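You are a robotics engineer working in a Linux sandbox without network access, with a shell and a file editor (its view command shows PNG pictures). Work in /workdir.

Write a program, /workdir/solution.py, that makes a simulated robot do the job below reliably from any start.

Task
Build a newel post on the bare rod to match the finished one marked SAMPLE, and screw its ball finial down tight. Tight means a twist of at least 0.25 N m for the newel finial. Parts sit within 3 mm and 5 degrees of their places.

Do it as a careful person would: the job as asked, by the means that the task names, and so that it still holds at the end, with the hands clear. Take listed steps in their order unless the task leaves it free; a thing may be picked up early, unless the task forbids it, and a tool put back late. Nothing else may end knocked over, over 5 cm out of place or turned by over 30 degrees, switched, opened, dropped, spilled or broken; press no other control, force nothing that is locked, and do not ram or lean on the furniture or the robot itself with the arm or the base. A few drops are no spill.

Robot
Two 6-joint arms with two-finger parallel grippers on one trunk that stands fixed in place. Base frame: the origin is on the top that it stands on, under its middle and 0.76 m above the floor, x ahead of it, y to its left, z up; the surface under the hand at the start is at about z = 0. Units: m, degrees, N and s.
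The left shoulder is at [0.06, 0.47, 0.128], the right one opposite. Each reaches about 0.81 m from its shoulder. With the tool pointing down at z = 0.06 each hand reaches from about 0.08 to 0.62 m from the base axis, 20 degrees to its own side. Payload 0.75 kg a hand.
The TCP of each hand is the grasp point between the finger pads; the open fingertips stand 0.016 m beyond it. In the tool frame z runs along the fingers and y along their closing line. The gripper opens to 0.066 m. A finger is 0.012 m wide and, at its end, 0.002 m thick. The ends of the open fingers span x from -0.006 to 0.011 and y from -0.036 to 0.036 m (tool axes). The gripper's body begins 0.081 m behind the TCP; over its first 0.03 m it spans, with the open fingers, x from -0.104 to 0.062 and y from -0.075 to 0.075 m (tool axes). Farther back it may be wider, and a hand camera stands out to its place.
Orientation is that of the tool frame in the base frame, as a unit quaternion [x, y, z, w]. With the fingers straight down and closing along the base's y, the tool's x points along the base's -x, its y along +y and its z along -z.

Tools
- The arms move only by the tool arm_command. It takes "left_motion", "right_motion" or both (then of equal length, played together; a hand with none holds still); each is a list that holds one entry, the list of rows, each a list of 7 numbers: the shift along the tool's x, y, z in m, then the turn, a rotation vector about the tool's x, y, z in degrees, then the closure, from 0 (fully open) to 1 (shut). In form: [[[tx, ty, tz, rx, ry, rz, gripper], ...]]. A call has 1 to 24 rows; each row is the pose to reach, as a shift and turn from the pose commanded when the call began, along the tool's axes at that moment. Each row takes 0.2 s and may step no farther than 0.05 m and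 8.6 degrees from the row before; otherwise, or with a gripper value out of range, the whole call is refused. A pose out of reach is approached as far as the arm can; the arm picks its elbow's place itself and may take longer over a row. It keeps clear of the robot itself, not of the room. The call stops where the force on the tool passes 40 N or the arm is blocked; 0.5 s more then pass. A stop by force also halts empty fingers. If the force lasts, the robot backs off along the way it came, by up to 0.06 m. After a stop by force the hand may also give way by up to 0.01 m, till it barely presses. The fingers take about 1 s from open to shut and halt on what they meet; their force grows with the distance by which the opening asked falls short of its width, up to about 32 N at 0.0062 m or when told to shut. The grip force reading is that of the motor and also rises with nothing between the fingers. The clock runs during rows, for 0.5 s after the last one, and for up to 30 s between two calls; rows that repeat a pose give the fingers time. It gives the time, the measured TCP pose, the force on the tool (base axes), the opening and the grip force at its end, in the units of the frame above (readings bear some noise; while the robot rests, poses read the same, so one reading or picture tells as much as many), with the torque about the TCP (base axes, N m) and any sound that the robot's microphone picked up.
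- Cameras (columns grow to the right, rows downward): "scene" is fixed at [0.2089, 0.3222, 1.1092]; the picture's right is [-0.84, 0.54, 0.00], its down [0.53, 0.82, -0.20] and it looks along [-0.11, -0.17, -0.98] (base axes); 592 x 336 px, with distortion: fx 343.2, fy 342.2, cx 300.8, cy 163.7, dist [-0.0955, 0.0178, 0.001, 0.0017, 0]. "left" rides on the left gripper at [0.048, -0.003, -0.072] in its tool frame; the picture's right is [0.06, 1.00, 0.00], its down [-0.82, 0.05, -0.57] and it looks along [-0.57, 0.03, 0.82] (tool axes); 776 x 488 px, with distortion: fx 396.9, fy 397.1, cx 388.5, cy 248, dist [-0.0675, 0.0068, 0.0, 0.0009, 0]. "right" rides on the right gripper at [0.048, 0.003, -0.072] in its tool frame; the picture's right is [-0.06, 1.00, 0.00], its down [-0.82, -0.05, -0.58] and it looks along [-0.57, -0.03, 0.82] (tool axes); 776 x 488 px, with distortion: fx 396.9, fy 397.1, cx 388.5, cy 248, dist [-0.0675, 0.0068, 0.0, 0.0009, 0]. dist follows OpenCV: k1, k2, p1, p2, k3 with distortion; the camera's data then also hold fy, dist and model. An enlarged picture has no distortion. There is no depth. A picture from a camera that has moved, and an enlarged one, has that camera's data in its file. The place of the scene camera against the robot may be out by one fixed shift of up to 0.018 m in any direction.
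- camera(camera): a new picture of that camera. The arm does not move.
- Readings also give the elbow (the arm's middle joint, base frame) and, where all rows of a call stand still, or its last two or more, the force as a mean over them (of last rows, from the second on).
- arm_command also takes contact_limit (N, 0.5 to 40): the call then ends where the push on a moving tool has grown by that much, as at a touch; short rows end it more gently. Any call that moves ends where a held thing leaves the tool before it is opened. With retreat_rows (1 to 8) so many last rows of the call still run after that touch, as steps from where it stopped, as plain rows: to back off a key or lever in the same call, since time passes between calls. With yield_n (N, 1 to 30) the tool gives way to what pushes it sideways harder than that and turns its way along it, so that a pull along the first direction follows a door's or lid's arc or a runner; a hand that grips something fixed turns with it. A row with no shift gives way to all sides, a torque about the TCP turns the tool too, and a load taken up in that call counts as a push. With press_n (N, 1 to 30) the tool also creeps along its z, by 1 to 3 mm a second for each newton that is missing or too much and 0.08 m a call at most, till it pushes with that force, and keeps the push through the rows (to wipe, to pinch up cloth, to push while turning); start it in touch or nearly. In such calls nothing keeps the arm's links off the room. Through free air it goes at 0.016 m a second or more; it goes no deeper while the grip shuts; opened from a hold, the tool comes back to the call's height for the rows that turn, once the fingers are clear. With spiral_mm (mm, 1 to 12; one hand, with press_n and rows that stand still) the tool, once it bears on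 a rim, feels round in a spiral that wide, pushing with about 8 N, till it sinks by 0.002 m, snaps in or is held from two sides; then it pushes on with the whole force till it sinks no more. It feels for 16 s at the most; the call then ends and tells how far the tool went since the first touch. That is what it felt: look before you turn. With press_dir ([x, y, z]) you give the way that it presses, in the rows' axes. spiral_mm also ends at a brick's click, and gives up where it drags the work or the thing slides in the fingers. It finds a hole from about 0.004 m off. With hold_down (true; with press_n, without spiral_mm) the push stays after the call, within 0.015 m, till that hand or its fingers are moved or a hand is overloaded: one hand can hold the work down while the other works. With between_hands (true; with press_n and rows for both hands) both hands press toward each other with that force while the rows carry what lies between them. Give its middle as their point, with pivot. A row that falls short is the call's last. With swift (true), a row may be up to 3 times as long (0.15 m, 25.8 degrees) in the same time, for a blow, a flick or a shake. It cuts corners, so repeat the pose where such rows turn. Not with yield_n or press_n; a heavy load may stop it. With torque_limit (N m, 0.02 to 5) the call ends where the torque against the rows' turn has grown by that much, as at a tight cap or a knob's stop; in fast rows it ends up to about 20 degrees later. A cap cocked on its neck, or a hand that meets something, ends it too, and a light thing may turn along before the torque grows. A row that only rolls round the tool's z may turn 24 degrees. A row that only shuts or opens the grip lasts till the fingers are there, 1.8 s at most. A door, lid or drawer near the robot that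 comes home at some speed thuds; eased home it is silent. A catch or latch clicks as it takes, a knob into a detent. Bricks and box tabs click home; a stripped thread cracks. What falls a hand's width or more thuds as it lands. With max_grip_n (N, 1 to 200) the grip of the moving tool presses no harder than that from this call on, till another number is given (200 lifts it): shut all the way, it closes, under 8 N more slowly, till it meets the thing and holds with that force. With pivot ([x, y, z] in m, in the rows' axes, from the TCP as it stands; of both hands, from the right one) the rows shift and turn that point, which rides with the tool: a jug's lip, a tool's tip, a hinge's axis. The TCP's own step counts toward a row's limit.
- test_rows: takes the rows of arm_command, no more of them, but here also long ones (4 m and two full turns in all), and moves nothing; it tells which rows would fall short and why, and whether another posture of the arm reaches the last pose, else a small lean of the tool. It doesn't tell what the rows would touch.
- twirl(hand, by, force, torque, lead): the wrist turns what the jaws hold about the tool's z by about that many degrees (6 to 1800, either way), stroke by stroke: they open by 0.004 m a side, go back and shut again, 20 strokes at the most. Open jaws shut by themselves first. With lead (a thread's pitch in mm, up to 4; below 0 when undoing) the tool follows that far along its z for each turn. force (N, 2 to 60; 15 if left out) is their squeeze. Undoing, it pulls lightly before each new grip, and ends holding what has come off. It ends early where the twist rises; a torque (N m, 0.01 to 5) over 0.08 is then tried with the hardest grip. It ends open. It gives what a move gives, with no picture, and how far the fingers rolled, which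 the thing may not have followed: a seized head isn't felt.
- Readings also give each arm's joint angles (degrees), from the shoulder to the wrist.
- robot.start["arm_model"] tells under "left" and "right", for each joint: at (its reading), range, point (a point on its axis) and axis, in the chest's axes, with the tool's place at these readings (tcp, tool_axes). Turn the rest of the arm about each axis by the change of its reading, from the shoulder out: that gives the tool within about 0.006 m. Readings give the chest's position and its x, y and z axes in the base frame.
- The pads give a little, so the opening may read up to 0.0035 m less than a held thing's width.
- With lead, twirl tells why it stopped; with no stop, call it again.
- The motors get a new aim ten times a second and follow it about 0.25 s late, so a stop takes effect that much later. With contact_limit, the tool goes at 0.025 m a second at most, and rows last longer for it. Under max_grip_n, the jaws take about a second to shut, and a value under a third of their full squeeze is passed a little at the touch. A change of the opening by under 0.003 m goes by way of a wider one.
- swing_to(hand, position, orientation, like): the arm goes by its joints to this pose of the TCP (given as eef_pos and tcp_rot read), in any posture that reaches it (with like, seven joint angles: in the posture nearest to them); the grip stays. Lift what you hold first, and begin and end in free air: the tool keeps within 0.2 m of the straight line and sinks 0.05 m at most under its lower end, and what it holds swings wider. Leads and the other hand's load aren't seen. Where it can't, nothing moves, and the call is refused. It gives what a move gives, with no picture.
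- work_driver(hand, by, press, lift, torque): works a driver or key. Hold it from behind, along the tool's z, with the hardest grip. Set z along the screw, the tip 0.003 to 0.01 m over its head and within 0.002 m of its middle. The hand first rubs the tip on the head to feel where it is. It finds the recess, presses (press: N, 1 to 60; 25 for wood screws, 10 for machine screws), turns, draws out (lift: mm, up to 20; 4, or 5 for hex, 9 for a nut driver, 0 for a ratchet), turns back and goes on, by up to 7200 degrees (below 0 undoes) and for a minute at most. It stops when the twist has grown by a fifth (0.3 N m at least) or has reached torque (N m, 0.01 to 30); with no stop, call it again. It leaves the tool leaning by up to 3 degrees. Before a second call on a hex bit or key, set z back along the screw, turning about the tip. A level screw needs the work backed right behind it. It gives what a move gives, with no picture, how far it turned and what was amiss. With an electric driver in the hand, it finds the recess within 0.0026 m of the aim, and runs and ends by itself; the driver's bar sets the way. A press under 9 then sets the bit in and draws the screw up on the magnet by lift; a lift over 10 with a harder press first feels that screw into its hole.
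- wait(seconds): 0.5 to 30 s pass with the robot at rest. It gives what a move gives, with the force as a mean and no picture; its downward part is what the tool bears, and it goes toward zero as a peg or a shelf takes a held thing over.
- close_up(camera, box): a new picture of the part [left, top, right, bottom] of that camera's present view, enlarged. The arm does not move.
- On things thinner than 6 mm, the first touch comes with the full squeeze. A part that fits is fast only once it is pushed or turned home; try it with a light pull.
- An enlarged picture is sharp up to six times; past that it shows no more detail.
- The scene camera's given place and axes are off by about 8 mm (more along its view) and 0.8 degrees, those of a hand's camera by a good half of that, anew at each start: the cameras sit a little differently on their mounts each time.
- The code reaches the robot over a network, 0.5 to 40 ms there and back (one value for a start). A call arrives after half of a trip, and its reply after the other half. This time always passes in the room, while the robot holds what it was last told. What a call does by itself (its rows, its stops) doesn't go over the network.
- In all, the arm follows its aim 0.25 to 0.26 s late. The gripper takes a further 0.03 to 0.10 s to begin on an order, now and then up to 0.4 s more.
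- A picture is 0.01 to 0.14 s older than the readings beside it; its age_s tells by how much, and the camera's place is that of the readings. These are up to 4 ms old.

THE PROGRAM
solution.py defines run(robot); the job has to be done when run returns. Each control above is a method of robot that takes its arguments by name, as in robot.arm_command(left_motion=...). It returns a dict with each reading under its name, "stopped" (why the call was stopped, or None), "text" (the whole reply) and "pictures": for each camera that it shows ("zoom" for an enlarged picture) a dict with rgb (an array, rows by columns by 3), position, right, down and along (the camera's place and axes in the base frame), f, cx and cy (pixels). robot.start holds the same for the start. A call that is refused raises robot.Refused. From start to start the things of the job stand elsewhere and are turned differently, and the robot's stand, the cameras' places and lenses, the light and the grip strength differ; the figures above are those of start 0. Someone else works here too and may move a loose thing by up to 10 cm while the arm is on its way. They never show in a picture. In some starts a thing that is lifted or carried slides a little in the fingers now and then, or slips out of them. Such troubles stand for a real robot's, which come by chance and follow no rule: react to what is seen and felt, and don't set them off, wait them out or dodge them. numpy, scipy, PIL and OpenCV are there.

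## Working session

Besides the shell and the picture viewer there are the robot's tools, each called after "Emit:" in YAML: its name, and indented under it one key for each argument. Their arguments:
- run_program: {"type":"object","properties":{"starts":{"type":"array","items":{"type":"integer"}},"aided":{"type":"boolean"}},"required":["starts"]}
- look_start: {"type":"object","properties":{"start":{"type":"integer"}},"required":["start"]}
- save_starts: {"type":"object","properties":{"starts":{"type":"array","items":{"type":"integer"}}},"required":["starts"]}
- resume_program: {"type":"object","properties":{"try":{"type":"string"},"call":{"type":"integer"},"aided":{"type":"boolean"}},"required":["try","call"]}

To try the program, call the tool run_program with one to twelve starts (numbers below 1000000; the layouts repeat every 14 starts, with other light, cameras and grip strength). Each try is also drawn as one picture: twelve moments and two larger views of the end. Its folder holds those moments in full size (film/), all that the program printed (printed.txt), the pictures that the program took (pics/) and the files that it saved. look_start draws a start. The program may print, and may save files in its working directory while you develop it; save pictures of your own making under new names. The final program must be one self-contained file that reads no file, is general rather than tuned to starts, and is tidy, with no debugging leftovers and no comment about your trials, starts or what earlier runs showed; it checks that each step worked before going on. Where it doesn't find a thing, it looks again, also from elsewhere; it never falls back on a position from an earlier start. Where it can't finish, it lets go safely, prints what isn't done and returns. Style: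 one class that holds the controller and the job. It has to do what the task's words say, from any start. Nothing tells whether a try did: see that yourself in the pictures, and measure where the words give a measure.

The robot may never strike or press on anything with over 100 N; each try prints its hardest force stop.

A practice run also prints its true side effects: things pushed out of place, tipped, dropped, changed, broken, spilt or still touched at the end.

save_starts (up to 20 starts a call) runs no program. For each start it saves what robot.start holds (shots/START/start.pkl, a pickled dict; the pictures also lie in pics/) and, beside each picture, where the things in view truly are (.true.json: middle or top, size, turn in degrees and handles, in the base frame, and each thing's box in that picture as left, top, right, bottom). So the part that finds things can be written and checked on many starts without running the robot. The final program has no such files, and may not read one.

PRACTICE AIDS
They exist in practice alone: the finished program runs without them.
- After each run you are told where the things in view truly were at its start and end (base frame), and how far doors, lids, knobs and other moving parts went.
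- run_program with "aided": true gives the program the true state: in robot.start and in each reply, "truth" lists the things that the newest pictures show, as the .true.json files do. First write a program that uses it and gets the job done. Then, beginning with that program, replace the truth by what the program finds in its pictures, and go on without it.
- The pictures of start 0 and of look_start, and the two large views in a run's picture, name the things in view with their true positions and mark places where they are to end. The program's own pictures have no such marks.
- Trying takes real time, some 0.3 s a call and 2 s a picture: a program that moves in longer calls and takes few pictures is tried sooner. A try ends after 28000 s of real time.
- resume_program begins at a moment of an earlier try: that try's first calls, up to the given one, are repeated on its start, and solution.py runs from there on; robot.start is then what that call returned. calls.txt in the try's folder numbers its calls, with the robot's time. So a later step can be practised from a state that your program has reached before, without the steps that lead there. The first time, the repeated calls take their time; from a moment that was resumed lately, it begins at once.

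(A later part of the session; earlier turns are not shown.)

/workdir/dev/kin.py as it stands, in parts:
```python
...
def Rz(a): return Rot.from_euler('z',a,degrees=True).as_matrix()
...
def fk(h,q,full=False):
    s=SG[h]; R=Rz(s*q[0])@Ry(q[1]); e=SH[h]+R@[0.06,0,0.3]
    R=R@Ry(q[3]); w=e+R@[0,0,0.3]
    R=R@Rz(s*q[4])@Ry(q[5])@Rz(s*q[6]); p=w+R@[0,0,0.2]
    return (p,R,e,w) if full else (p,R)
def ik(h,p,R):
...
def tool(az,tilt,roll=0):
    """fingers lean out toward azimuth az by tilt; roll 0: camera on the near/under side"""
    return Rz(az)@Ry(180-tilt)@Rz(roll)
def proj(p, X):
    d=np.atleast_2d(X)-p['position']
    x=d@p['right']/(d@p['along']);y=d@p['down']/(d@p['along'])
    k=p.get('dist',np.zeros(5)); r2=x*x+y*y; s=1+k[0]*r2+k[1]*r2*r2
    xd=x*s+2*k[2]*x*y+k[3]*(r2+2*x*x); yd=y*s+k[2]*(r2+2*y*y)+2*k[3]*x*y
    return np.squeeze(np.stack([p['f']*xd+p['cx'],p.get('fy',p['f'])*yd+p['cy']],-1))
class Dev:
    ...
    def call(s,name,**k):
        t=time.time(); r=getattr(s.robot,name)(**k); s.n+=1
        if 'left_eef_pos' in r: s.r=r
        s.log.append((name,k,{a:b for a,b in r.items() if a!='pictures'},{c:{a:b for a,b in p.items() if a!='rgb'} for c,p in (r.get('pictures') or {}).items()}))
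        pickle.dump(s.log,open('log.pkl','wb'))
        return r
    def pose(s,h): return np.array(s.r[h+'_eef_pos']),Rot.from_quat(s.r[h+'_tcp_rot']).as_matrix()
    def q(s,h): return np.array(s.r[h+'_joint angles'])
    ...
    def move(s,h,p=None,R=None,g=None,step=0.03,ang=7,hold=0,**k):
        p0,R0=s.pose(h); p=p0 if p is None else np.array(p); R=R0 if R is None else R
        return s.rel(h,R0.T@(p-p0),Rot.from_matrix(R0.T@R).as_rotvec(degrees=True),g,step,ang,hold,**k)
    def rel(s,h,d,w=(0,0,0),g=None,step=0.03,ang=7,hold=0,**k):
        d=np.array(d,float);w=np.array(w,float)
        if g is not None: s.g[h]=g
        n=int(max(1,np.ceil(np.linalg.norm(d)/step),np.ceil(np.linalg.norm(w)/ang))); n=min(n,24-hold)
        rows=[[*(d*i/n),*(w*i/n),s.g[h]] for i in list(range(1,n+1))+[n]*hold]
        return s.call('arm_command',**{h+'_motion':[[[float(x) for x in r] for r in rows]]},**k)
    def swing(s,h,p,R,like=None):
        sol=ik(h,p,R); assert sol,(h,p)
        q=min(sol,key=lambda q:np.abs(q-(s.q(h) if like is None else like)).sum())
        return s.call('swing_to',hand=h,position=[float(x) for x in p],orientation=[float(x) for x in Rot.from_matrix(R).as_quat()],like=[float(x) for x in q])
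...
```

Emit:
run_program:
  starts: [4,7]
  aided: true

```text
start 4: the program ran to its end; ended at 57 s after 69 calls; force stops 0; side effects: none; picture: runs/006_start4/film.png
truly, at the start (base frame, m): newel foot plate middle [0.132, -0.032, 0.118], turned -88.0 degrees; newel foot cover middle [0.095, 0.136, 0.026], turned -83.0 degrees; newel tube middle [0.143, 0.303, 0.043], turned -83.0 degrees; newel collar middle [0.014, 0.286, 0.023], turned -83.0 degrees; newel urn middle [0.154, 0.219, 0.045], turned -83.0 degrees; newel bead middle [0.07, 0.228, 0.038], turned -83.0 degrees; newel neck ring middle [0.015, 0.166, 0.023], turned -83.0 degrees; newel finial middle [0.175, 0.136, 0.045], turned -83.0 degrees; gear wheel middle [0.512, -0.521, 0.04], turned -90.0 degrees; cement flake middle [0.394, -0.38, 0.002], turned 29.0 degrees; cement flake middle [0.458, -0.39, 0.002], turned 71.0 degrees; cement flake middle [0.448, -0.354, 0.002], turned 48.0 degrees; cement flake middle [0.482, -0.376, 0.002], turned -57.0 degrees; cement flake middle [0.487, -0.335, 0.002], turned 35.0 degrees; stained base cover middle [0.394, 0.487, 0.014], turned -32.0 degrees; wire end middle [0.461, -0.314, 0.001], turned -47.0 degrees
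truly, at the end (base frame, m): newel foot plate middle [0.132, -0.032, 0.118], turned -88.0 degrees; newel foot cover middle [0.095, 0.136, 0.026], turned -83.0 degrees; newel tube middle [0.143, 0.303, 0.043], turned -83.0 degrees; newel collar middle [0.014, 0.286, 0.023], turned -83.0 degrees; newel urn middle [0.154, 0.219, 0.045], turned -83.0 degrees; newel bead middle [0.07, 0.228, 0.038], turned -83.0 degrees; newel neck ring middle [0.015, 0.166, 0.023], turned -83.0 degrees; newel finial middle [0.175, 0.136, 0.045], turned -83.0 degrees; clamp nut middle [0.34, 0.317, 0.03], turned -6.0 degrees; gate clamp middle [0.374, 0.335, 0.026], turned -6.0 degrees; stone chip middle [0.291, 0.323, 0.006], turned -1.0 degrees; stone chip middle [0.304, 0.342, 0.004], turned -27.0 degrees; clamp nut middle [0.383, 0.306, 0.016], turned 176.0 degrees; gate clamp middle [0.348, 0.286, 0.014], turned 176.0 degrees; stone chip middle [0.29, 0.278, 0.005], turned -32.0 degrees; sheet offcut middle [0.252, 0.302, 0.001], turned -90.0 degrees
t 24.8 p [0.2298, 0.0109, 0.1713] q [57.0, 8.0, 0.0, 103.2, 49.4, 45.4, 106.1] F [8.9, -9.8, -1.0] M [0.08, 0.21, -0.23] w 0.066 0.1 stop None
35  t 26.6 p [0.2004, 0.0265, 0.1695] q [54.4, 15.5, 0.0, 92.9, 49.4, 71.8, 79.5] F [-8.1, 11.0, -2.3] M [-0.14, -0.06, 0.29] w 0.066 0.0 stop None
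37  t 27.7 p [0.2281, 0.0421, 0.1749] q [50.2, 10.4, 0.0, 100.6, 54.0, 64.1, 85.5] F [9.4, -11.6, 0.0] M [0.11, 0.03, -0.29] w 0.066 0.1 stop None
39  t 28.7 p [0.2065, 0.0265, 0.1911] q [52.1, 10.2, 0.0, 100.8, 60.3, 64.6, 80.0] F [-5.5, 6.7, -2.4] M [-0.01, -0.25, 0.25] w 0.066 0.1 stop None
41  t 30.3 p [0.2175, 0.0558, 0.1845] q [49.5, 22.5, 0.0, 81.6, 48.6, 93.4, 68.3] F [-10.5, 9.9, -2.6] M [-0.14, -0.05, 0.2] w 0.066 0.0 stop None
43  t 31.6 p [0.2145, 0.0272, 0.1584] q [49.3, 19.1, 0.0, 96.9, 63.2, 73.6, 70.5] F [11.1, -10.8, -2.1] M [0.09, 0.09, -0.28] w 0.066 0.0 stop None
45  t 33.0 p [0.2235, 0.037, 0.1386] q [52.2, 8.6, 0.0, 113.0, 66.5, 47.9, 78.0] F [8.8, -9.9, -2.1] M [0.06, 0.03, -0.26] w 0.066 0.0 stop None
50  t 42.3 p [0.1586, -0.1163, 0.2955] q [73.3, 6.1, 0.0, 69.5, 2.2, 108.6, 27.9] F [-0.2, -2.9, 0.9] M [0.3, -0.18, 0.03] w 0.0662 0.1 stop None
52  t 44.9 p [0.1393, -0.1256, 0.2858] q [76.9, 1.3, 0.0, 77.4, 0.3, 103.3, -34.7] F [3.9, 12.7, 7.8] M [-0.32, 0.08, -0.01] w 0.0662 0.2 stop None
54  t 47.4 p [0.1378, -0.1138, 0.2872] q [78.9, -1.3, 0.0, 80.4, -2.2, 95.9, 22.1] F [2.4, 12.0, 7.2] M [-0.3, 0.16, 0.01] w 0.0662 0.0 stop None
56  t 48.5 p [0.1713, -0.0952, 0.3276] q [73.1, 13.2, 0.0, 53.1, 0.7, 116.7, 7.0] F [-4.1, -14.1, -11.5] M [0.13, -0.14, -0.06] w 0.0662 0.0 stop None
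58  t 50.1 p [0.1633, -0.0776, 0.2852] q [74.7, 9.9, 0.0, 66.3, 1.1, 102.7, -19.9] F [4.8, 16.1, 8.6] M [-0.33, 0.01, -0.07] w 0.0662 0.1 stop None
60  t 51.9 p [0.1769, -0.1121, 0.295] q [73.9, 6.4, 0.0, 69.2, -4.0, 106.4, -60.7] F [1.2, 7.2, -0.6] M [0.32, -0.06, -0.01] w 0.0662 0.1 stop None
62  t 53.7 p [0.1548, -0.1019, 0.2847] q [76.2, 6.3, 0.0, 71.3, -1.3, 103.8, -21.5] F [2.6, 7.7, 5.7] M [-0.24, -0.03, 0.0] w 0.0662 0.0 stop None
64  t 54.8 p [0.1452, -0.1135, 0.2951] q [76.2, -2.0, 0.0, 79.8, 0.6, 95.3, -2.9] F [3.7, 12.8, 7.4] M [-0.3, 0.1, 0.03] w 0.0662 0.0 stop None
66  t 56.4 p [0.1314, -0.0887, 0.3264] q [81.4, 4.2, 0.0, 66.1, -4.1, 102.8, 35.0] F [-0.9, -13.6, -11.1] M [0.29, -0.03, 0.07] w 0.0662 0.1 stop None
68  t 57.4 p [0.162, -0.1121, 0.2986] q [75.3, 1.5, 0.0, 74.7, -2.3, 99.9, 24.0] F [3.3, 13.5, 8.3] M [-0.3, 0.03, -0.05] w 0.0662 0.1 stop None

start 7: the program ran to its end; ended at 57 s after 69 calls; force stops 0; side effects: none; picture: runs/006_start7/film.png
truly, at the start (base frame, m): newel foot plate middle [0.156, -0.025, 0.118], turned -99.0 degrees; newel foot cover middle [0.098, 0.123, 0.026], turned -89.0 degrees; newel tube middle [0.164, 0.285, 0.043], turned -89.0 degrees; newel collar middle [0.034, 0.282, 0.023], turned -89.0 degrees; newel urn middle [0.166, 0.2, 0.045], turned -89.0 degrees; newel bead middle [0.084, 0.218, 0.038], turned -89.0 degrees; newel neck ring middle [0.022, 0.161, 0.023], turned -89.0 degrees; newel finial middle [0.179, 0.115, 0.045], turned -89.0 degrees; gear wheel middle [0.512, -0.521, 0.04], turned -90.0 degrees; cement flake middle [0.394, -0.38, 0.002], turned 29.0 degrees; cement flake middle [0.458, -0.39, 0.002], turned 71.0 degrees; cement flake middle [0.448, -0.354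, 0.002], turned 48.0 degrees; cement flake middle [0.482, -0.376, 0.002], turned -57.0 degrees; wire end middle [0.461, -0.314, 0.001], turned -47.0 degrees; cement flake middle [0.426, -0.3, 0.002], turned 13.0 degrees; rusty plate middle [0.296, -0.332, 0.002], turned -90.0 degrees
truly, at the end (base frame, m): newel foot plate middle [0.156, -0.025, 0.118], turned -99.0 degrees; newel foot cover middle [0.098, 0.123, 0.026], turned -89.0 degrees; newel tube middle [0.164, 0.285, 0.043], turned -89.0 degrees; newel collar middle [0.034, 0.282, 0.023], turned -89.0 degrees; newel urn middle [0.166, 0.2, 0.045], turned -89.0 degrees; newel bead middle [0.084, 0.218, 0.038], turned -89.0 degrees; newel neck ring middle [0.022, 0.161, 0.023], turned -89.0 degrees; newel finial middle [0.179, 0.115, 0.045], turned -89.0 degrees; clamp nut middle [0.34, 0.317, 0.03], turned -6.0 degrees; gate clamp middle [0.374, 0.335, 0.026], turned -6.0 degrees; stone chip middle [0.291, 0.323, 0.006], turned -1.0 degrees; stone chip middle [0.304, 0.342, 0.004], turned -27.0 degrees; gate clamp middle [0.348, 0.286, 0.014], turned 176.0 degrees; stone chip middle [0.29, 0.278, 0.005], turned -32.0 degrees; sheet offcut middle [0.252, 0.302, 0.001], turned -90.0 degrees; stone chip middle [0.267, 0.267, 0.004], turned 69.0 degrees
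 24.4 p [0.2517, 0.0183, 0.1736] q [53.5, 9.0, 0.0, 101.4, 49.8, 48.7, 103.6] F [9.2, -11.3, 0.0] M [0.0, 0.16, -0.06] w 0.0658 0.1 stop None
35  t 26.2 p [0.2231, 0.0338, 0.1702] q [51.5, 17.1, 0.0, 90.3, 48.4, 74.9, 78.6] F [-9.2, 10.9, -2.0] M [-0.14, 0.01, 0.21] w 0.0658 0.1 stop None
37  t 27.4 p [0.2524, 0.0497, 0.1761] q [46.7, 11.7, 0.0, 98.7, 54.0, 66.4, 83.8] F [10.4, -10.5, 0.9] M [0.12, 0.03, -0.25] w 0.0658 0.1 stop None
39  t 28.6 p [0.2283, 0.0343, 0.1928] q [48.9, 11.7, 0.0, 98.5, 59.7, 67.9, 79.0] F [-8.2, 9.7, -1.7] M [0.07, -0.17, 0.17] w 0.0658 0.1 stop None
41  t 30.1 p [0.2431, 0.0624, 0.1809] q [46.6, 25.1, 0.0, 78.0, 47.6, 96.1, 67.6] F [-12.3, 11.2, -2.0] M [-0.11, -0.03, 0.16] w 0.0658 0.1 stop None
43  t 31.5 p [0.2407, 0.0348, 0.159] q [46.2, 20.8, 0.0, 93.7, 61.6, 76.5, 70.0] F [11.9, -11.0, -1.4] M [0.09, 0.0, -0.22] w 0.0658 0.0 stop None
45  t 32.9 p [0.2463, 0.043, 0.1355] q [48.8, 10.6, 0.0, 110.8, 65.7, 50.9, 77.0] F [10.0, -10.7, -2.2] M [0.07, 0.05, -0.19] w 0.0658 0.1 stop None
50  t 41.8 p [0.1825, -0.1093, 0.2926] q [70.2, 9.7, 0.0, 65.3, 2.2, 110.2, 24.7] F [-4.9, -15.1, -11.8] M [0.29, -0.2, 0.0] w 0.066 0.1 stop None
52  t 44.4 p [0.1642, -0.118, 0.2866] q [73.4, 3.6, 0.0, 74.4, 0.2, 103.3, -38.1] F [3.8, 14.8, 9.5] M [-0.36, 0.08, -0.01] w 0.066 0.0 stop None
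54  t 46.8 p [0.1603, -0.1049, 0.2881] q [75.5, 1.3, 0.0, 77.1, -1.6, 96.4, 18.9] F [5.4, 14.1, 8.5] M [-0.31, 0.21, 0.01] w 0.066 0.0 stop None
56  t 48.0 p [0.1955, -0.0894, 0.3283] q [70.3, 16.4, 0.0, 48.2, 0.2, 118.0, 3.5] F [-6.4, -16.8, -13.6] M [0.21, -0.16, -0.09] w 0.066 0.1 stop None
58  t 49.5 p [0.1868, -0.0717, 0.285] q [71.9, 13.0, 0.0, 62.0, 1.0, 104.3, -22.4] F [6.5, 18.7, 9.9] M [-0.35, 0.03, -0.08] w 0.066 0.0 stop None
60  t 51.3 p [0.2015, -0.1053, 0.2928] q [70.8, 9.3, 0.0, 65.8, -4.1, 106.6, -63.8] F [4.1, 16.8, 8.2] M [0.37, -0.02, 0.03] w 0.066 0.1 stop None
62  t 53.1 p [0.1778, -0.0946, 0.2864] q [73.2, 9.1, 0.0, 67.1, -1.3, 105.0, -24.4] F [4.3, 12.2, 9.0] M [-0.36, 0.0, -0.02] w 0.066 0.0 stop None
64  t 54.3 p [0.1702, -0.1061, 0.2951] q [72.6, 0.9, 0.0, 76.3, 1.1, 96.1, -6.9] F [3.8, 14.8, 9.2] M [-0.33, 0.0, -0.01] w 0.066 0.0 stop None
66  t 55.9 p [0.1555, -0.083, 0.3272] q [77.8, 6.7, 0.0, 62.5, -3.4, 103.9, 32.0] F [-2.3, -14.6, -12.1] M [0.31, -0.01, 0.04] w 0.066 0.2 stop None
68  t 56.8 p [0.1869, -0.1039, 0.2993] q [72.3, 4.7, 0.0, 70.5, -2.7, 101.0, 20.7] F [4.5, 15.3, 9.8] M [-0.35, 0.02, -0.06] w 0.066 0.0 stop None
```

```bash
cd /workdir; cat > dev/vis0.py <<'EOF'
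import numpy as np, cv2, pickle, glob, json, sys
from scipy.spatial.transform import Rotation as Rot
from scipy.optimize import least_squares
sys.path.insert(0,'/workdir/dev')
from kin import *
def load(png):
    p=json.load(open(png[:-4]+'.json'))
    for k in ('position','right','down','along','dist'):
        if k in p: p[k]=np.array(p[k],float)
    p['rgb']=cv2.imread(png)[:,:,::-1].copy(); return p
def camR(p):
    R=np.stack([p['right'],p['down'],p['along']],1); u,_,v=np.linalg.svd(R); return u@v
def prj(p,C,R,X):
    return proj(dict(p,position=C,right=R[:,0],down=R[:,1],along=R[:,2]),X)
def grads(rgb,s=1.0):
    g=cv2.GaussianBlur(rgb.astype(np.float32),(0,0),s)
    return cv2.Sobel(g,-1,1,0,ksize=3)/8,cv2.Sobel(g,-1,0,1,ksize=3)/8
def samp(im,uv):
    sh=uv.shape[:-1]; m=uv.reshape(-1,2).astype(np.float32); n=len(m); pad=(-n)%1024
    m=np.vstack([m,np.zeros((pad,2),np.float32)]).reshape(-1,1024,2)
    o=cv2.remap(im,m,None,cv2.INTER_LINEAR); return o.reshape(-1,*im.shape[2:])[:n].reshape(*sh,*im.shape[2:])
def circ(c,r,n):
    a=np.linspace(0,2*np.pi,n,endpoint=False); e=np.stack([np.cos(a),np.sin(a),0*a],1)
    return np.array(c)+r*e,np.stack([-e[:,1],e[:,0],0*a],1)
def line(a,b,n):
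    a=np.array(a,float);b=np.array(b,float);t=(np.arange(n)+.5)/n
    return a+t[:,None]*(b-a),np.tile((b-a)/np.linalg.norm(b-a),(n,1))
def plate_model(C,D):
    # C camera in plate frame
    h,hs,hr,rr,top,half=D; P=[]
    co=np.array([[1,1],[-1,1],[-1,-1],[1,-1]])
    for i in range(4):
        P.append(line([*(half*co[i]),h],[*(half*co[(i+1)%4]),h],20)); P.append(circ([*(hs*co[i]),h],hr,16))
    v=C[:2]/np.linalg.norm(C[:2]); n=np.array([-v[1],v[0]]); d=np.linalg.norm(C[:2])
    for s in (1,-1):
        o=rr*(s*n*np.sqrt(max(1-(rr/d)**2,0))+v*min(rr/d,1)); P.append(line([*o,h+.004],[*o,top-0.02],30))
    P.append(circ([0,0,top],rr-0.001,24))
    return np.vstack([x[0] for x in P]),np.vstack([x[1] for x in P])
def normals(p,C,R,X,T):
    u=prj(p,C,R,X); t=prj(p,C,R,X+1e-4*T)-u; t/=np.linalg.norm(t,axis=1)[:,None]+1e-12
    return u,np.stack([t[:,1],-t[:,0]],1)
def search(G,u,n,rad):
    s=np.arange(-rad,rad+.01,.25); uv=u[:,None]+s[None,:,None]*n[:,None]
    g=samp(G[0],uv)*n[:,None,0:1]+samp(G[1],uv)*n[:,None,1:2]; m=np.linalg.norm(g,axis=2)
    pk=np.zeros_like(m,bool); pk[:,1:-1]=(m[:,1:-1]>=m[:,:-2])&(m[:,1:-1]>m[:,2:])
    w=np.minimum(m,25)*pk*np.exp(-.5*(s/(rad*.7))**2); k=w.argmax(1); i=np.arange(len(u))
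    return u+s[k][:,None]*n,(w[i,k]>0)&(m[i,k]>4)
def fit_plate(p,c,yaw,D,C=None,R=None):
    Rp=Rz(yaw); G=grads(p['rgb'])
    dark=cv2.dilate((cv2.GaussianBlur(p['rgb'],(0,0),5).max(2)<50).astype(np.uint8),np.ones((15,15)))
    def model(C):
        X,T=plate_model(Rp.T@(C-c),D); return X@Rp.T+c,T@Rp.T
    if C is None:
        C=p['position'].copy(); R=camR(p); X,T=model(C); X=X[:144];T=T[:144]
        g=grads(p['rgb'],2.); z=(g[0]+1j*g[1]); z=(z*z).sum(2); z=z/(np.abs(z)+16); F=np.dstack([z.real,z.imag]).astype(np.float32)
        best=(-1,)
        for roll in np.arange(-8,8.1,1.):
            R1=R@Rz(roll); u,n=normals(p,C,R1,X,T); nn=(n[:,0]+1j*n[:,1])**2
            sh=np.stack(np.meshgrid(np.arange(-60,61,2),np.arange(-60,61,2)),-1).reshape(-1,2)
            f=samp(F,u[None]+sh[:,None]); sc=(f[...,0]*nn.real+f[...,1]*nn.imag).mean(1); k=sc.argmax()
            if sc[k]>best[0]: best=(sc[k],R1,u+sh[k])
        R=best[1]; r=least_squares(lambda w:(prj(p,C,R@Rot.from_rotvec(w).as_matrix(),X)-best[2]).ravel(),np.zeros(3)); R=R@Rot.from_rotvec(r.x).as_matrix()
    for rad in (8,6,6,4,3,2,2):
        X,T=model(C); u,n=normals(p,C,R,X,T); q,ok=search(G,u,n,rad); ok&=samp(dark,u)==0
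        f=lambda x:((prj(p,C+x[:3],R@Rot.from_rotvec(x[3:]).as_matrix(),X[ok])-q[ok])*n[ok]).sum(1)
        r=least_squares(f,np.zeros(6),loss='cauchy',f_scale=rad/4,x_scale=0.01); C=C+r.x[:3]; R=R@Rot.from_rotvec(r.x[3:]).as_matrix()
    return C,R,np.median(np.abs(r.fun)),(q,n,ok,u)
if __name__=='__main__':
    np.set_printoptions(precision=1,suppress=True,linewidth=150)
    for run in sys.argv[1:]:
        log=pickle.load(open(run+'/log.pkl','rb')); pics=[f for f in sorted(glob.glob(run+'/pics/*.png')) if '000_' not in f]
        st=run.split('start')[1]; t=json.load(open(f'/workdir/shots/{int(st)%14}/pics/000_scene.true.json'))['things'][0]
        c=np.array([*t['centre'][:2],0]); D=[0.008,0.055,0.005,0.005,0.237,0.07]
        cams=[i for i,l in enumerate(log) if l[0]=='camera']; out=[]; ims=[]
        for i,f in zip(cams,pics):
            p=load(f); h=log[i][1]['camera']; C,R,e,(q,n,ok,u)=fit_plate(p,c,t['yaw'],D)
            rv=Rot.from_matrix(R@camR(p).T).as_rotvec(degrees=True)
            out.append(dict(h=h,q=np.array(log[i-1][2][h+'_joint angles']),r=log[i-1][2],C=C,R=R,C0=p['position'],R0=camR(p),e=e,ok=ok.mean(),f=f))
            print(f[-13:],'%.2f %.2f'%(e,ok.mean()),(C-p['position'])*1000,rv)
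            im=p['rgb'][:,:,::-1].copy()
            for a,o in zip(u,ok): cv2.circle(im,tuple(int(round(x)) for x in a),1,(0,255,0) if o else (0,0,255),-1)
            ims.append(im)
        pickle.dump(out,open(run+'/pnp.pkl','wb'))
    k=[0,3,15,18,23,27]; cv2.imwrite('/workdir/v.png',np.vstack([np.hstack([ims[j] for j in k[i:i+2]]) for i in (0,2,4)]))
EOF
python3 dev/vis0.py runs/006_start4
```

```text
/003_left.png 0.26 0.97 [-1.1 -1.9 -7.4] [1.3 0.1 2. ]
/006_left.png 0.28 0.98 [-2.1 -1.  -7.2] [ 1.2 -0.   2.2]
/008_left.png 0.30 0.96 [-2.4 -1.4 -6.3] [0.5 0.3 1.8]
/010_left.png 0.26 1.00 [-1.8 -1.3 -7. ] [ 0.5 -0.1  2.4]
/012_left.png 0.26 0.99 [-2.9 -3.2 -5.1] [0.3 0.1 1.8]
/015_left.png 0.26 0.99 [-1.9 -0.7 -6.5] [0.4 0.5 1.8]
/017_left.png 0.28 0.99 [-2.1 -2.8 -5.4] [ 0.4 -0.1  2.2]
/019_left.png 0.26 0.93 [-3.  -1.3 -5.6] [-0.   0.1  1.5]
/021_left.png 0.26 0.96 [-2.4 -3.2 -9.2] [1.  0.3 2.2]
/023_left.png 0.26 0.99 [-2.6 -2.6 -6. ] [0.6 0.2 2.4]
/026_left.png 0.29 0.93 [-2.3 -3.9 -4.8] [1.1 0.  1.9]
/028_left.png 0.28 0.94 [-1.1 -3.  -6.8] [ 1.4 -0.4  2.5]
/030_left.png 0.26 0.96 [-1.  -2.5 -6.8] [ 0.8 -0.   2. ]
/032_left.png 0.27 0.99 [-1.2 -3.7 -6.5] [ 0.9 -0.3  2.2]
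/036_left.png 0.30 0.65 [  1.2   0.4 -10.1] [ 1.6 -0.1  1.8]
/038_left.png 0.30 0.62 [-0.2  1.3 -8.1] [0.4 0.6 1.7]
/040_left.png 0.29 0.68 [  1.8   1.3 -10.1] [1.1 0.3 2.1]
/043_left.png 0.33 0.65 [  0.7   0.7 -10.2] [1.1 0.4 1.6]
/045_left.png 0.25 0.64 [  2.1   2.1 -11.6] [1.1 0.8 2. ]
/047_left.png 0.27 0.58 [  1.9   0.9 -10. ] [1.2 0.1 2.2]
/049_left.png 0.31 0.60 [-0.3  0.5 -9.8] [2.  0.1 1.5]
/052_left.png 0.29 0.52 [-2.4 -1.3 -6.9] [ 2.1 -0.2  1.7]
058_right.png 0.26 0.78 [ 5.8  0.1 -5.2] [ 0.6 -2.2  3.5]
061_right.png 0.25 0.99 [ 3.6  9.9 -1.7] [ 0.1 -2.6  3.5]
063_right.png 0.28 0.84 [ 6.6  4.7 -2.8] [-0.  -2.6  3.7]
065_right.png 0.26 0.94 [ 4.2  4.  -3.8] [ 0.3 -2.3  3. ]
068_right.png 0.29 0.91 [ 4.8  7.8 -1.1] [ 0.  -2.7  3.3]
070_right.png 0.24 0.99 [ 1.  11.6 -0.6] [-0.2 -2.7  3.4]
072_right.png 0.28 0.96 [ 4.8  8.5 -1.7] [ 0.  -2.5  3.6]
074_right.png 0.26 0.88 [ 6.6  7.2 -2.2] [-0.1 -3.   3.7]
077_right.png 0.27 0.77 [ 5.8  0.8 -2. ] [ 0.2 -2.6  3.6]
079_right.png 0.27 0.68 [ 5.7 -0.7 -4.6] [ 0.6 -2.6  3.6]
```

View /workdir/v.png

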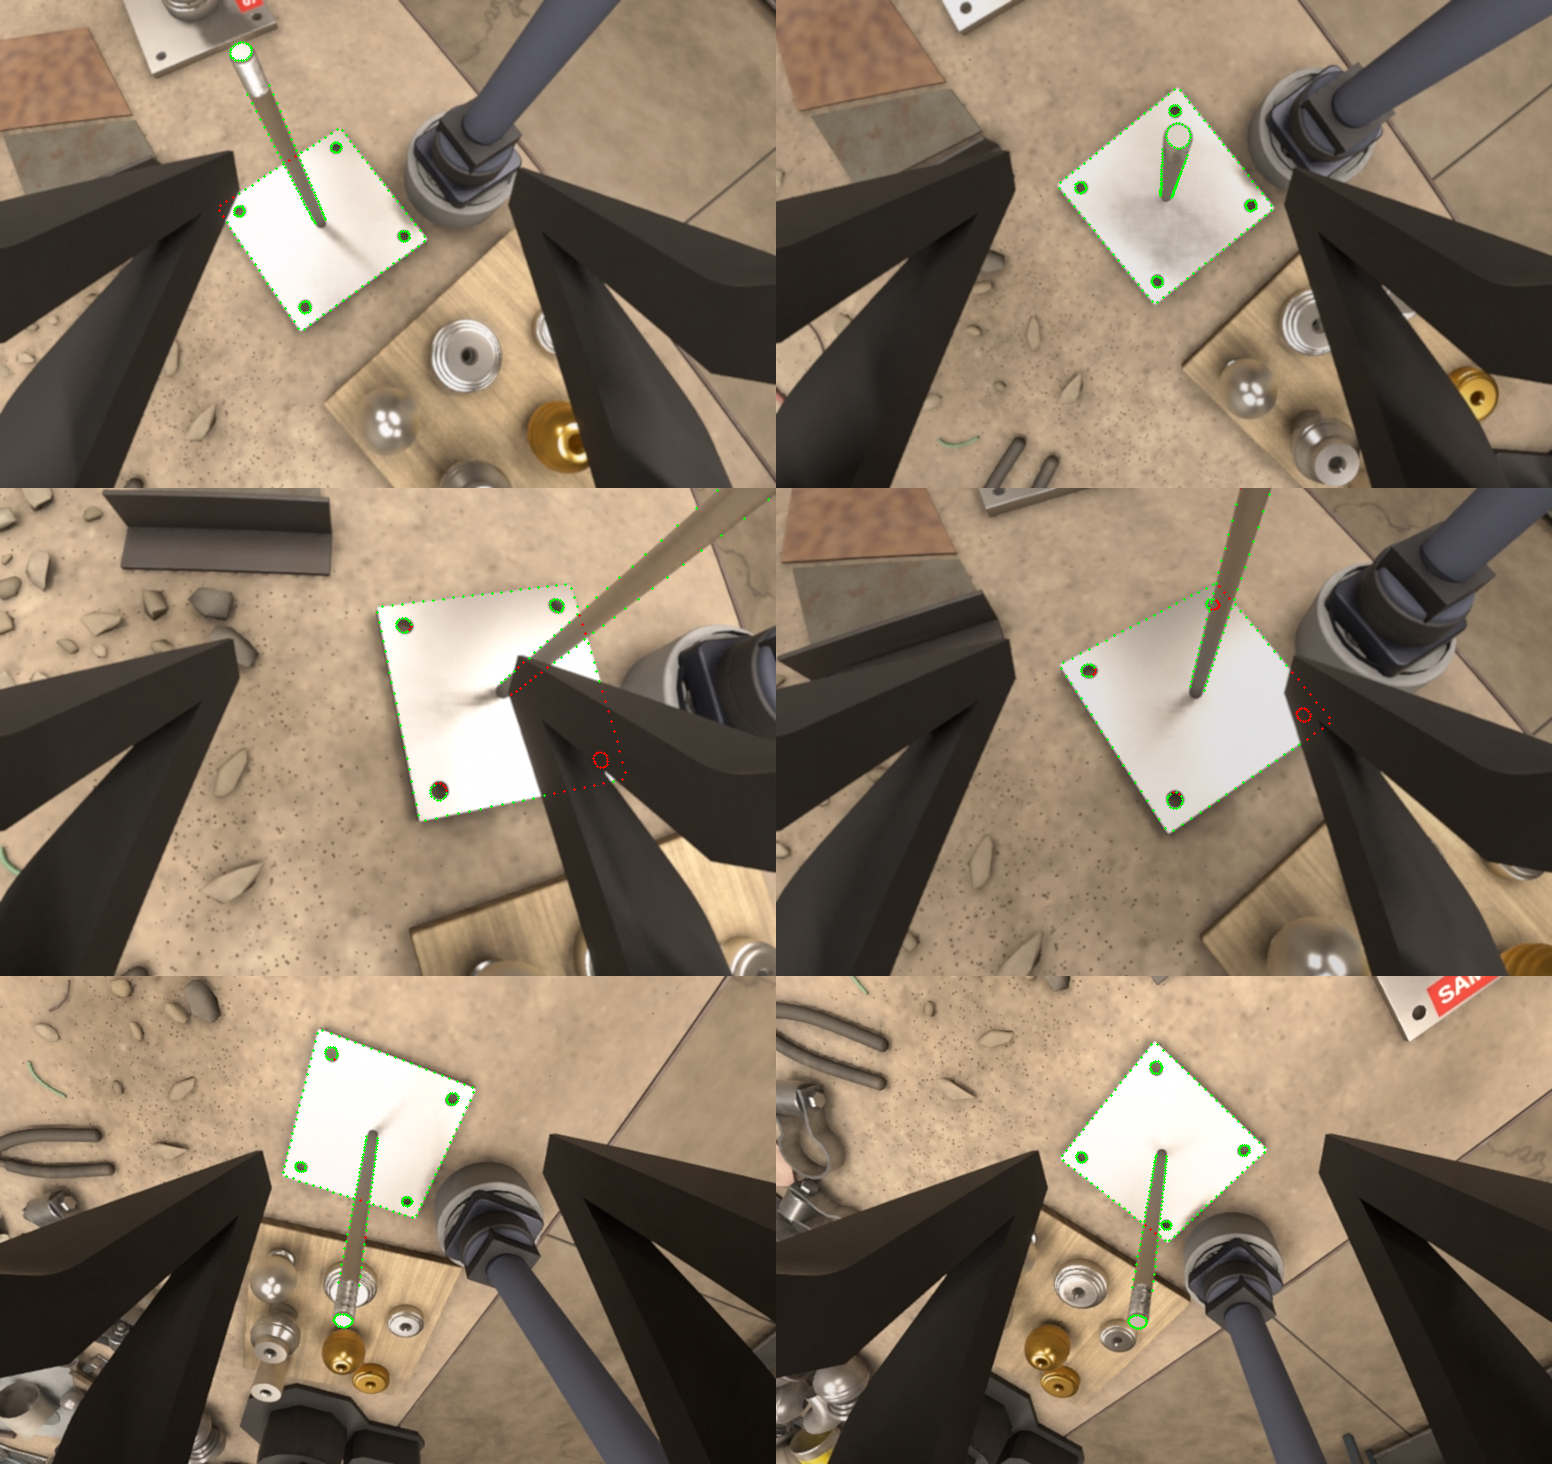

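```bash
cd /workdir; python3 dev/vis0.py runs/006_start7 | awk 'NR%3==1'; cat > dev/errm.py <<'EOF'
import sys; sys.path.insert(0,'/workdir/dev')
from vis0 import *
np.set_printoptions(precision=2,suppress=True,linewidth=170)
J=[0,1,3,4,5,6]
for run in sys.argv[1:]:
  A=pickle.load(open(run+'/pnp.pkl','rb'))
  for h in ('left','right'):
    O=[o for o in A if o['h']==h]
    hc=[]
    for o in O:
        p=np.array(o['r'][h+'_eef_pos']);R=Rot.from_quat(o['r'][h+'_tcp_rot']).as_matrix()
        hc.append((R.T@(o['C0']-p),R.T@o['R0']))
    t=np.mean([x[0] for x in hc],0); Rc=Rot.from_matrix([x[1] for x in hc]).mean().as_matrix()
    print(h,'t',t*1000,np.std([x[0] for x in hc],0)*1000)
    for o in O:
        Rt=o['R0']@Rc.T; s=ik(h,o['C0']-Rt@t,Rt); o['qq']=min(s,key=lambda q:np.abs(q-o['q']).sum())
    def res(x,pr=True):
        out=[]
        for o in O:
            q=o['qq'].copy(); q[J]+=x[:6]; p,R=fk(h,q)
            C=p+R@(t+x[6:9]/1000); RR=R@Rc@Rot.from_rotvec(x[9:12],degrees=True).as_matrix()
            Y=Rz(x[14]); c=np.array([.14,-.03,0])
            out.append(np.r_[(Y@(o['C']-c)+c+[x[12]/1000,x[13]/1000,0]-C)*1000,Rot.from_matrix(Y@o['R']@RR.T).as_rotvec(degrees=True)*4])
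        if not pr: return np.array(out)
        return np.r_[np.ravel(out),x[:6]/3,x[6:9]/3,x[9:12]/.4,x[12:14]/.4,x[14]/.3]
    r=least_squares(res,np.zeros(15)); print(r.x); E=res(r.x,False); E[:,3:]/=4
    print('rms',E.std(0))
    if h=='left':
      for o,e in zip(O,E): print(e,np.array(o['r'][h+'_contact_force']),np.array(o['r'][h+'_moment']))
EOF
python3 dev/errm.py runs/006_start4; python3 dev/errm.py runs/006_start7 | grep -v '\] \['
```

```text
/003_left.png 0.25 0.98 [-7.5  5.7  0.4] [-1.3 -4.8 -4.2]
/010_left.png 0.25 0.99 [-7.5  4.4  2. ] [-1.2 -3.9 -4.4]
/017_left.png 0.25 0.99 [-7.   3.9  2.3] [-0.9 -4.  -4.3]
/023_left.png 0.25 0.93 [-7.2  3.5  2. ] [-1.3 -4.3 -3.9]
/030_left.png 0.25 0.99 [-5.3  4.3  2.4] [-1.4 -3.1 -4.3]
/038_left.png 0.25 0.57 [-10.9   3.    0.1] [-0.2 -5.1 -5.1]
/044_left.png 0.24 0.68 [-6.9  8.5 -5.1] [-1.7 -4.4 -4.3]
/051_left.png 0.26 0.62 [-13.    3.2  -0.6] [ 0.1 -5.6 -5.2]
062_right.png 0.26 0.86 [-0.6  2.7 -2.4] [1.1 0.8 2.4]
069_right.png 0.26 0.94 [-2.1  4.3 -3.7] [1.  0.4 2.3]
076_right.png 0.26 0.80 [-1.1  1.5 -1.6] [1.2 0.8 2.4]
left t [ 48.13  -1.75 -70.6 ] [0.36 0.39 0.28]
[ 0.44  1.01 -0.18 -0.39 -1.33  1.49 -2.35  4.86 -1.44 -0.28 -0.09 -0.18  0.13 -0.33 -0.35]
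rms [1.63 1.15 1.15 0.27 0.24 0.2 ]
[-0.69 -0.25 -0.68  0.24 -0.2   0.  ] [-1.6  3.8  0.9] [ 0.24  0.07 -0.27]
[-1.68  0.36  0.58  0.13 -0.12  0.2 ] [-7.2 11.8 -5.6] [-0.21 -0.02  0.21]
[-0.38  0.44 -0.44 -0.07  0.06 -0.16] [  7.1 -12.    5. ] [ 0.22  0.21 -0.17]
[-0.73  0.84  0.09 -0.03 -0.07  0.31] [-6.  15.5 -9.2] [-0.23  0.03  0.15]
[-1.22 -0.55  0.17 -0.07 -0.09 -0.18] [  6.1 -12.3   7.8] [ 0.23  0.21 -0.17]
[ 0.3   2.16 -0.22  0.02  0.07 -0.08] [-4.6 12.8 -8.5] [ 0.33  0.02 -0.2 ]
[-1.45 -0.52  0.95 -0.06 -0.1   0.15] [ 1.8 -3.5  4.1] [-0.28 -0.01  0.16]
[ 0.74  1.1  -0.15 -0.17  0.02 -0.27] [  5.5 -12.8   3.3] [ 0.24  0.16 -0.11]
[-1.28 -0.8  -2.24  0.34 -0.21  0.17] [-7.4 10.8 -8.2] [-0.15 -0.16  0.22]
[-2.   -0.23  1.48 -0.13 -0.05  0.3 ] [ -9.5  14.2 -10.7] [-0.21  0.04  0.1 ]
[-0.74 -2.48  1.52  0.33 -0.23 -0.12] [  7.8 -11.6   4.3] [ 0.22  0.01 -0.15]
[-2.58 -0.7   1.49  0.25 -0.24  0.32] [-10.8  12.7  -8.5] [-0.08 -0.19  0.21]
[-1.39 -0.03  0.18  0.2   0.15 -0.09] [-1.7  4.2 -6.9] [ 0.01  0.05 -0.09]
[-1.79 -1.08  0.33  0.28 -0.25  0.04] [  9.  -15.5   9.7] [ 0.31  0.03 -0.13]
[ 1.08  0.74 -0.32 -0.14  0.06 -0.09] [ 2.1 -0.7  4.2] [ 0.16  0.12 -0.32]
[ 2.51  1.34 -0.53 -0.49  0.24 -0.19] [ 8.9 -9.8 -1. ] [ 0.08  0.21 -0.23]
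[ 2.5   1.01 -1.24 -0.23  0.38  0.15] [-8.1 11.  -2.3] [-0.14 -0.06  0.29]
[ 2.03  0.24 -1.8  -0.25  0.2  -0.28] [  9.4 -11.6   0. ] [ 0.11  0.03 -0.29]
[ 3.34  1.89 -2.54 -0.45  0.46  0.12] [-5.5  6.7 -2.4] [-0.01 -0.25  0.25]
[ 1.55  1.01 -0.46 -0.27  0.4   0.27] [-10.5   9.9  -2.6] [-0.14 -0.05  0.2 ]
[ 1.04 -0.19  0.07  0.17 -0.1  -0.3 ] [ 11.1 -10.8  -2.1] [ 0.09  0.09 -0.28]
[ 0.06 -2.24  1.92  0.58 -0.59 -0.15] [ 8.8 -9.9 -2.1] [ 0.06  0.03 -0.26]
right t [ 47.38   3.2  -71.9 ] [0.24 0.17 0.16]
[ 1.37  0.16 -0.27 -2.68 -1.01 -2.93 -3.16 -5.01  2.69  0.33  0.19  0.16  0.03 -0.02  0.15]
rms [0.39 1.14 0.75 0.2  0.06 0.13]
[ 0.79 -0.07 -0.05 -2.3  -0.79 -4.97  0.83  2.7  -4.2   0.17  0.6   0.48  0.07 -0.24 -0.13]
rms [2.51 1.38 1.46 0.3  0.42 0.12]
[ 0.3  -0.5   0.59  0.91 -1.45 -1.88 -1.36 -1.1   2.46  0.39  0.24  0.15  0.05  0.05  0.17]
rms [0.22 0.9  0.66 0.17 0.04 0.05]
```

```bash
cd /workdir
cat > dev/geo.py <<'EOF'
import sys; sys.path.insert(0,'/workdir/dev')
from vis0 import *
def box(x,y,z,n=4):
    return np.stack(np.meshgrid(np.linspace(*x,n),np.linspace(*y,2*n+1),np.linspace(*z,n)),-1).reshape(-1,3)
P=[box((-.032,.024),(-.075,.075),(-.111,-.081)),box((-.035,.022),(-.03,.03),(-.2,-.11))]
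P.append(np.array([(x,y,z) for x,z in((-.103,-.094),(-.113,-.116),(-.064,-.112),(-.084,-.103)) for y in (-.023,0,.023)]))
for t in np.linspace(0,1,8):
    for x in (-.006-.022*t,.011+.017*t):
        for y in (.033+.004*t,.036+.026*t*t):
            for s in (1,-1): P.append([[x,s*y,.016-.068*t]])
P.append(box((-.022,.022),(.035,.062),(-.081,-.05),2));P.append(box((-.022,.022),(-.062,-.035),(-.081,-.05),2))
HAND=np.vstack(P)
if __name__=='__main__':
  p=load('/workdir/runs/005_start4/pics/006_zoom.png'); log=pickle.load(open('/workdir/runs/005_start4/log.pkl','rb')); r=log[3][2]
  X=HAND@Rot.from_quat(r['left_tcp_rot']).as_matrix().T+r['left_eef_pos']
  C=p['position']+[.004,.004,-.004]; R=Rot.from_rotvec([0.2,-2.5,3.5],degrees=True).as_matrix()@camR(p)
  u=prj(p,C,R,X); tip=prj(p,C,R,np.array([[.0025,-.034,.016]])@Rot.from_quat(r['left_tcp_rot']).as_matrix().T+r['left_eef_pos'])
  u+=np.array([775-361,487-431])-tip
  im=cv2.convertScaleAbs(p['rgb'][:,:,::-1],alpha=2)
  for a in u: cv2.circle(im,tuple(int(round(x)) for x in a),1,(0,255,0),-1)
  cv2.imwrite('/workdir/v.png',im[::-1,::-1])
  GZ={'foot cover':.009,'tube':.035,'collar':.009,'urn':.038,'bead':.023,'neck ring':.009,'finial':.036}
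  for s in (0,3,4,9,11,13):
    T={t['name'][6:]:t for t in json.load(open(f'/workdir/shots/{s}/pics/000_scene.true.json'))['things'] if 'newel' in t['name']}
    left=list(GZ); print('start',s)
    for n in GZ:
        left.remove(n); c=np.array([*T[n]['centre'][:2],.015+GZ[n]])
        obs=[(*T[m]['centre'][:2],T[m]['size'][0]/2,T[m]['foot_top_z'][1]) for m in left]+[(*T['foot plate']['centre'][:2],.03,.24),(0,0,.05,.04),(0,0,.035,.09),(0,0,.02,1),(.06,.47,.105,.025),(.06,.47,.07,.13)]
        out=[]
        for az in range(-180,180,10):
            R=tool(az,43,180); tcp=c-R[:,2]*.009
            if not all(ik('left',tcp+[0,0,dz],R) for dz in (0,.05,.1,.15)): continue
            X=HAND@R.T+tcp
            cl=min((np.hypot(np.maximum(np.hypot(X[:,0]-o[0],X[:,1]-o[1])-o[2],0),np.maximum(X[:,2]-o[3],0))).min() for o in obs)
            if cl>.006: out.append('%d:%d'%(az,cl*1000))
        print('  ',n,' '.join(out))
EOF
python3 dev/geo.py
cat > dev/e4.py <<'EOF'
def run(robot):
    d=Dev(robot); R=tool(-130,43,180); P=np.array([0.2,0.05,0.28])
    def pr(tag):
        p,Rm=d.pose('left'); print(tag,d.r['t'],np.round((p-P)*1000,1),np.round(Rot.from_matrix(Rm@R.T).as_rotvec(degrees=True),1),d.r['left_contact_force'])
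    d.swing('left',P,R); pr('swing')
    for i in range(4): d.call('wait',seconds=0.5); pr('w')
    for v in ((0,0,-.05),(0,-.04,0),(.002,0,0),(.002,0,0),(-.002,0,0),(0,.002,0),(0,0,.002),(0,0,.05)):
        P=P+v; d.rel('left',R.T@v,step=0.015); pr(str(v))
        for i in range(3): d.call('wait',seconds=0.5); pr('   w')
    d.move('left',(0.2,0.15,0.25))
    T={n:[t for t in robot.start['truth'] if t['name']=='newel '+n][0] for n in ('foot cover','tube','collar','urn','bead','neck ring','finial')} if isinstance(robot.start['truth'],list) else None
    for n,t in T.items():
        c=np.array([*t['centre'][:2],0.105]); R=tool(-150,43,180)
        d.move('left',c,R); d.call('wait',seconds=1); d.move('left',c,R); d.call('camera',camera='left')
EOF
cat dev/kin.py dev/e4.py > solution.py
```

```text
start 0
   foot cover -10:12 0:10
   tube -180:15 -170:17 -160:17 -150:18 -140:21 -130:26 -120:31 -110:19 -100:13 -90:6 -30:13 -20:12 -10:9 0:10 10:15 170:14
   collar -160:8 -150:6 -50:6 -40:23 -30:28 -20:28 -10:23 0:19 10:16 20:16 30:12 40:9 50:9 120:6
   urn -180:22 -170:22 -160:24 -150:24 -140:23 -130:21 -120:20 -110:21 -100:22 -90:15 -80:7 -50:7 -40:9 -30:13 -20:18 -10:22 0:14 10:10 20:7 90:12 100:16 170:14
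   bead -180:10 -170:22 -160:40 -150:49 -140:55 -130:51 -120:34 -110:22 -100:18 -90:18 -80:16 -70:19 -60:25 -50:24 -40:23 -30:20 -20:17 -10:18 0:18 10:22 20:25 30:29 40:36 50:25 60:14 70:15 80:13 90:8 100:13 110:6 160:17 170:8
   neck ring -170:22 -160:17 -150:24 -140:38 -130:52 -120:51 -110:43 -90:42 -80:48 -70:64 -60:80 -50:76 -40:73 -30:71 -20:71 -10:68 0:57 10:45 20:34 30:21 140:15
   finial -180:51 -170:61 -160:66 -150:68 -140:72 -130:76 -120:82 -110:88 -100:94 -90:89 -80:83 -70:77 -60:72 -50:69 -40:66 -30:63 -20:53 -10:44 0:31 10:21 150:19 160:29 170:41
start 3
   foot cover 0:14
   tube -180:15 -170:14 -160:16 -150:16 -140:18 -130:20 -10:10 0:9 10:10 20:14
   collar -50:20 -40:29 -30:36 -20:34 -10:28 0:23 10:19 20:16 30:16 40:12 50:10 60:10 130:6
   urn -180:15 -170:23 -160:23 -150:25 -140:24 -130:22 -120:19 -110:19 -100:20 -90:20 -80:13 -40:7 -30:9 -20:13 -10:19 0:20 10:13 20:9 30:7 100:13 110:16
   bead -180:8 -170:11 -160:25 -150:42 -140:50 -130:43 -120:26 -110:18 -100:9 -80:8 -70:18 -60:24 -50:25 -40:25 -30:23 -20:20 -10:17 0:18 10:19 20:22 30:25 40:30 50:35 60:19 70:17 80:16 90:12 100:8 110:14 170:16
   neck ring -170:7 -160:21 -150:18 -140:26 -130:40 -120:52 -110:44 -90:43 -80:50 -70:66 -60:79 -50:75 -40:72 -30:70 -20:70 -10:67 0:56 10:45 20:34 30:21 140:17 150:12
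   finial -180:90 -170:99 -160:105 -150:108 -140:111 -130:116 -120:121 -110:127 -100:107 -90:94 -80:89 -70:91 -60:90 -50:98 -40:105 -30:90 -20:76 -10:65 0:59 10:40 20:22 30:12 40:14 50:14 140:45 150:58 160:66 170:78
start 4
   foot cover 0:14 10:9
   tube -180:15 -170:15 -160:17 -150:17 -140:19 -130:22 -120:10 0:9 10:11 20:12 170:7
   collar -50:8 -40:24 -30:29 -20:33 -10:27 0:21 10:18 20:16 30:16 40:11 50:9 60:9 130:6
   urn -180:17 -170:22 -160:23 -150:24 -140:24 -130:21 -120:19 -110:20 -100:21 -90:20 -80:12 -40:7 -30:10 -20:14 -10:21 0:19 10:13 20:9 30:7 100:15 110:13
   bead -180:8 -170:13 -160:28 -150:44 -140:51 -130:43 -120:24 -110:18 -70:10 -60:19 -50:25 -40:24 -30:22 -20:19 -10:17 0:18 10:19 20:23 30:26 40:31 50:36 60:24 70:24 80:22 90:10 100:8 110:16 170:13
   neck ring -170:11 -160:20 -150:18 -140:28 -130:43 -120:45 -110:36 -100:37 -90:35 -80:41 -70:56 -60:79 -50:83 -40:80 -30:78 -20:78 -10:74 0:62 10:51 20:38 30:26 40:9 130:9 140:20 150:8
   finial -180:93 -170:103 -160:106 -150:109 -140:113 -130:118 -120:124 -110:127 -100:107 -90:93 -80:88 -60:88 -50:96 -40:104 -30:95 -20:81 -10:69 0:63 10:43 20:27 30:17 40:14 50:15 140:51 150:62 160:71 170:83
start 9
   foot cover -10:14 0:12
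   tube -180:15 -170:17 -160:17 -150:18 -140:21 -130:26 -120:31 -110:27 -100:18 -90:18 -30:16 -20:12 -10:9 0:10 10:15 170:14
   collar -160:8 -150:7 -40:12 -30:24 -20:29 -10:24 0:19 10:17 20:16 30:13 40:10 50:10 120:6
   urn -180:22 -170:22 -160:24 -150:24 -140:22 -130:20 -120:19 -110:20 -100:21 -90:14 -80:7 -50:6 -40:8 -30:12 -20:18 -10:21 0:14 10:10 20:7 90:12 100:16 170:14
   bead -180:10 -170:23 -160:40 -150:50 -140:56 -130:51 -120:39 -110:24 -100:18 -90:15 -80:16 -70:17 -60:22 -50:25 -40:24 -30:20 -20:18 -10:18 0:19 10:22 20:25 30:30 40:36 50:26 60:19 70:20 80:12 90:8 100:12 160:16 170:8
   neck ring -170:22 -160:17 -150:24 -140:38 -130:52 -120:50 -110:39 -100:38 -90:38 -80:41 -70:55 -60:76 -50:79 -40:76 -30:75 -20:75 -10:67 0:56 10:44 20:33 30:17 130:13 140:15
   finial -180:61 -170:70 -160:77 -150:79 -140:82 -130:87 -120:93 -110:99 -100:105 -90:100 -80:94 -60:83 -50:80 -40:77 -30:73 -20:63 -10:54 0:41 10:28 20:10 30:7 150:29 160:38 170:50
start 11
   foot cover -10:14
   tube -180:15 -170:17 -160:17 -150:18 -140:21 -130:26 -120:32 -110:32 -100:26 -90:17 -30:18 -20:11 -10:9 0:10 10:15 170:15
   collar -160:8 -150:9 -50:7 -40:22 -30:30 -20:28 -10:23 0:19 10:16 20:16 30:12 40:9 50:9 120:6
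   urn -180:22 -170:22 -160:24 -150:23 -140:22 -130:20 -120:20 -110:21 -100:21 -90:13 -80:6 -50:7 -40:9 -30:13 -20:19 -10:20 0:14 10:9 20:7 90:13 100:15 170:15
   bead -180:11 -170:24 -160:41 -150:51 -140:57 -130:51 -120:42 -110:28 -100:22 -90:21 -80:21 -70:22 -60:26 -50:26 -40:24 -30:21 -20:18 -10:18 0:19 10:23 20:26 30:31 40:37 50:18 60:12 70:13 80:12 90:8 100:14 160:16 170:8
   neck ring -180:6 -170:21 -160:18 -150:25 -140:40 -130:54 -120:59 -110:49 -100:49 -90:48 -80:52 -70:66 -60:73 -50:69 -40:66 -30:65 -20:65 -10:60 0:48 10:37 20:26 30:12 140:14
   finial -180:57 -170:67 -160:68 -150:71 -140:75 -130:81 -120:87 -110:93 -100:95 -90:89 -80:83 -70:77 -60:73 -50:69 -40:67 -30:60 -20:51 -10:40 0:28 10:15 150:25 160:35 170:48
start 13
   foot cover -10:12 0:12
   tube -180:15 -170:17 -160:17 -150:18 -140:21 -130:25 -120:17 -10:9 0:9 10:14 20:6 170:14
   collar -160:8 -40:21 -30:26 -20:30 -10:24 0:20 10:17 20:17 30:14 40:11 50:10
   urn -180:23 -170:23 -160:24 -150:24 -140:22 -130:19 -120:19 -110:20 -100:21 -90:15 -80:7 -50:6 -40:8 -30:12 -20:17 -10:22 0:14 10:10 20:7 90:11 100:18 110:7 170:13
   bead -180:9 -170:21 -160:39 -150:49 -140:55 -130:42 -120:24 -110:18 -100:6 -70:15 -60:22 -50:25 -40:24 -30:20 -20:18 -10:18 0:18 10:22 20:25 30:29 40:35 50:32 60:21 70:20 80:14 90:8 100:12 110:7 160:18 170:8
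   neck ring -170:23 -160:17 -150:23 -140:37 -130:51 -120:41 -110:34 -90:35 -80:43 -70:60 -60:84 -50:87 -40:83 -30:81 -20:80 -10:78 0:69 10:57 20:45 30:34 40:17 60:8 120:6 130:7 140:17
   finial -180:54 -170:63 -160:72 -150:74 -140:77 -130:81 -120:86 -110:92 -100:98 -90:98 -80:92 -70:86 -60:81 -50:77 -40:74 -30:72 -20:61 -10:50 0:42 10:31 20:8 140:10 150:22 160:31 170:42
```

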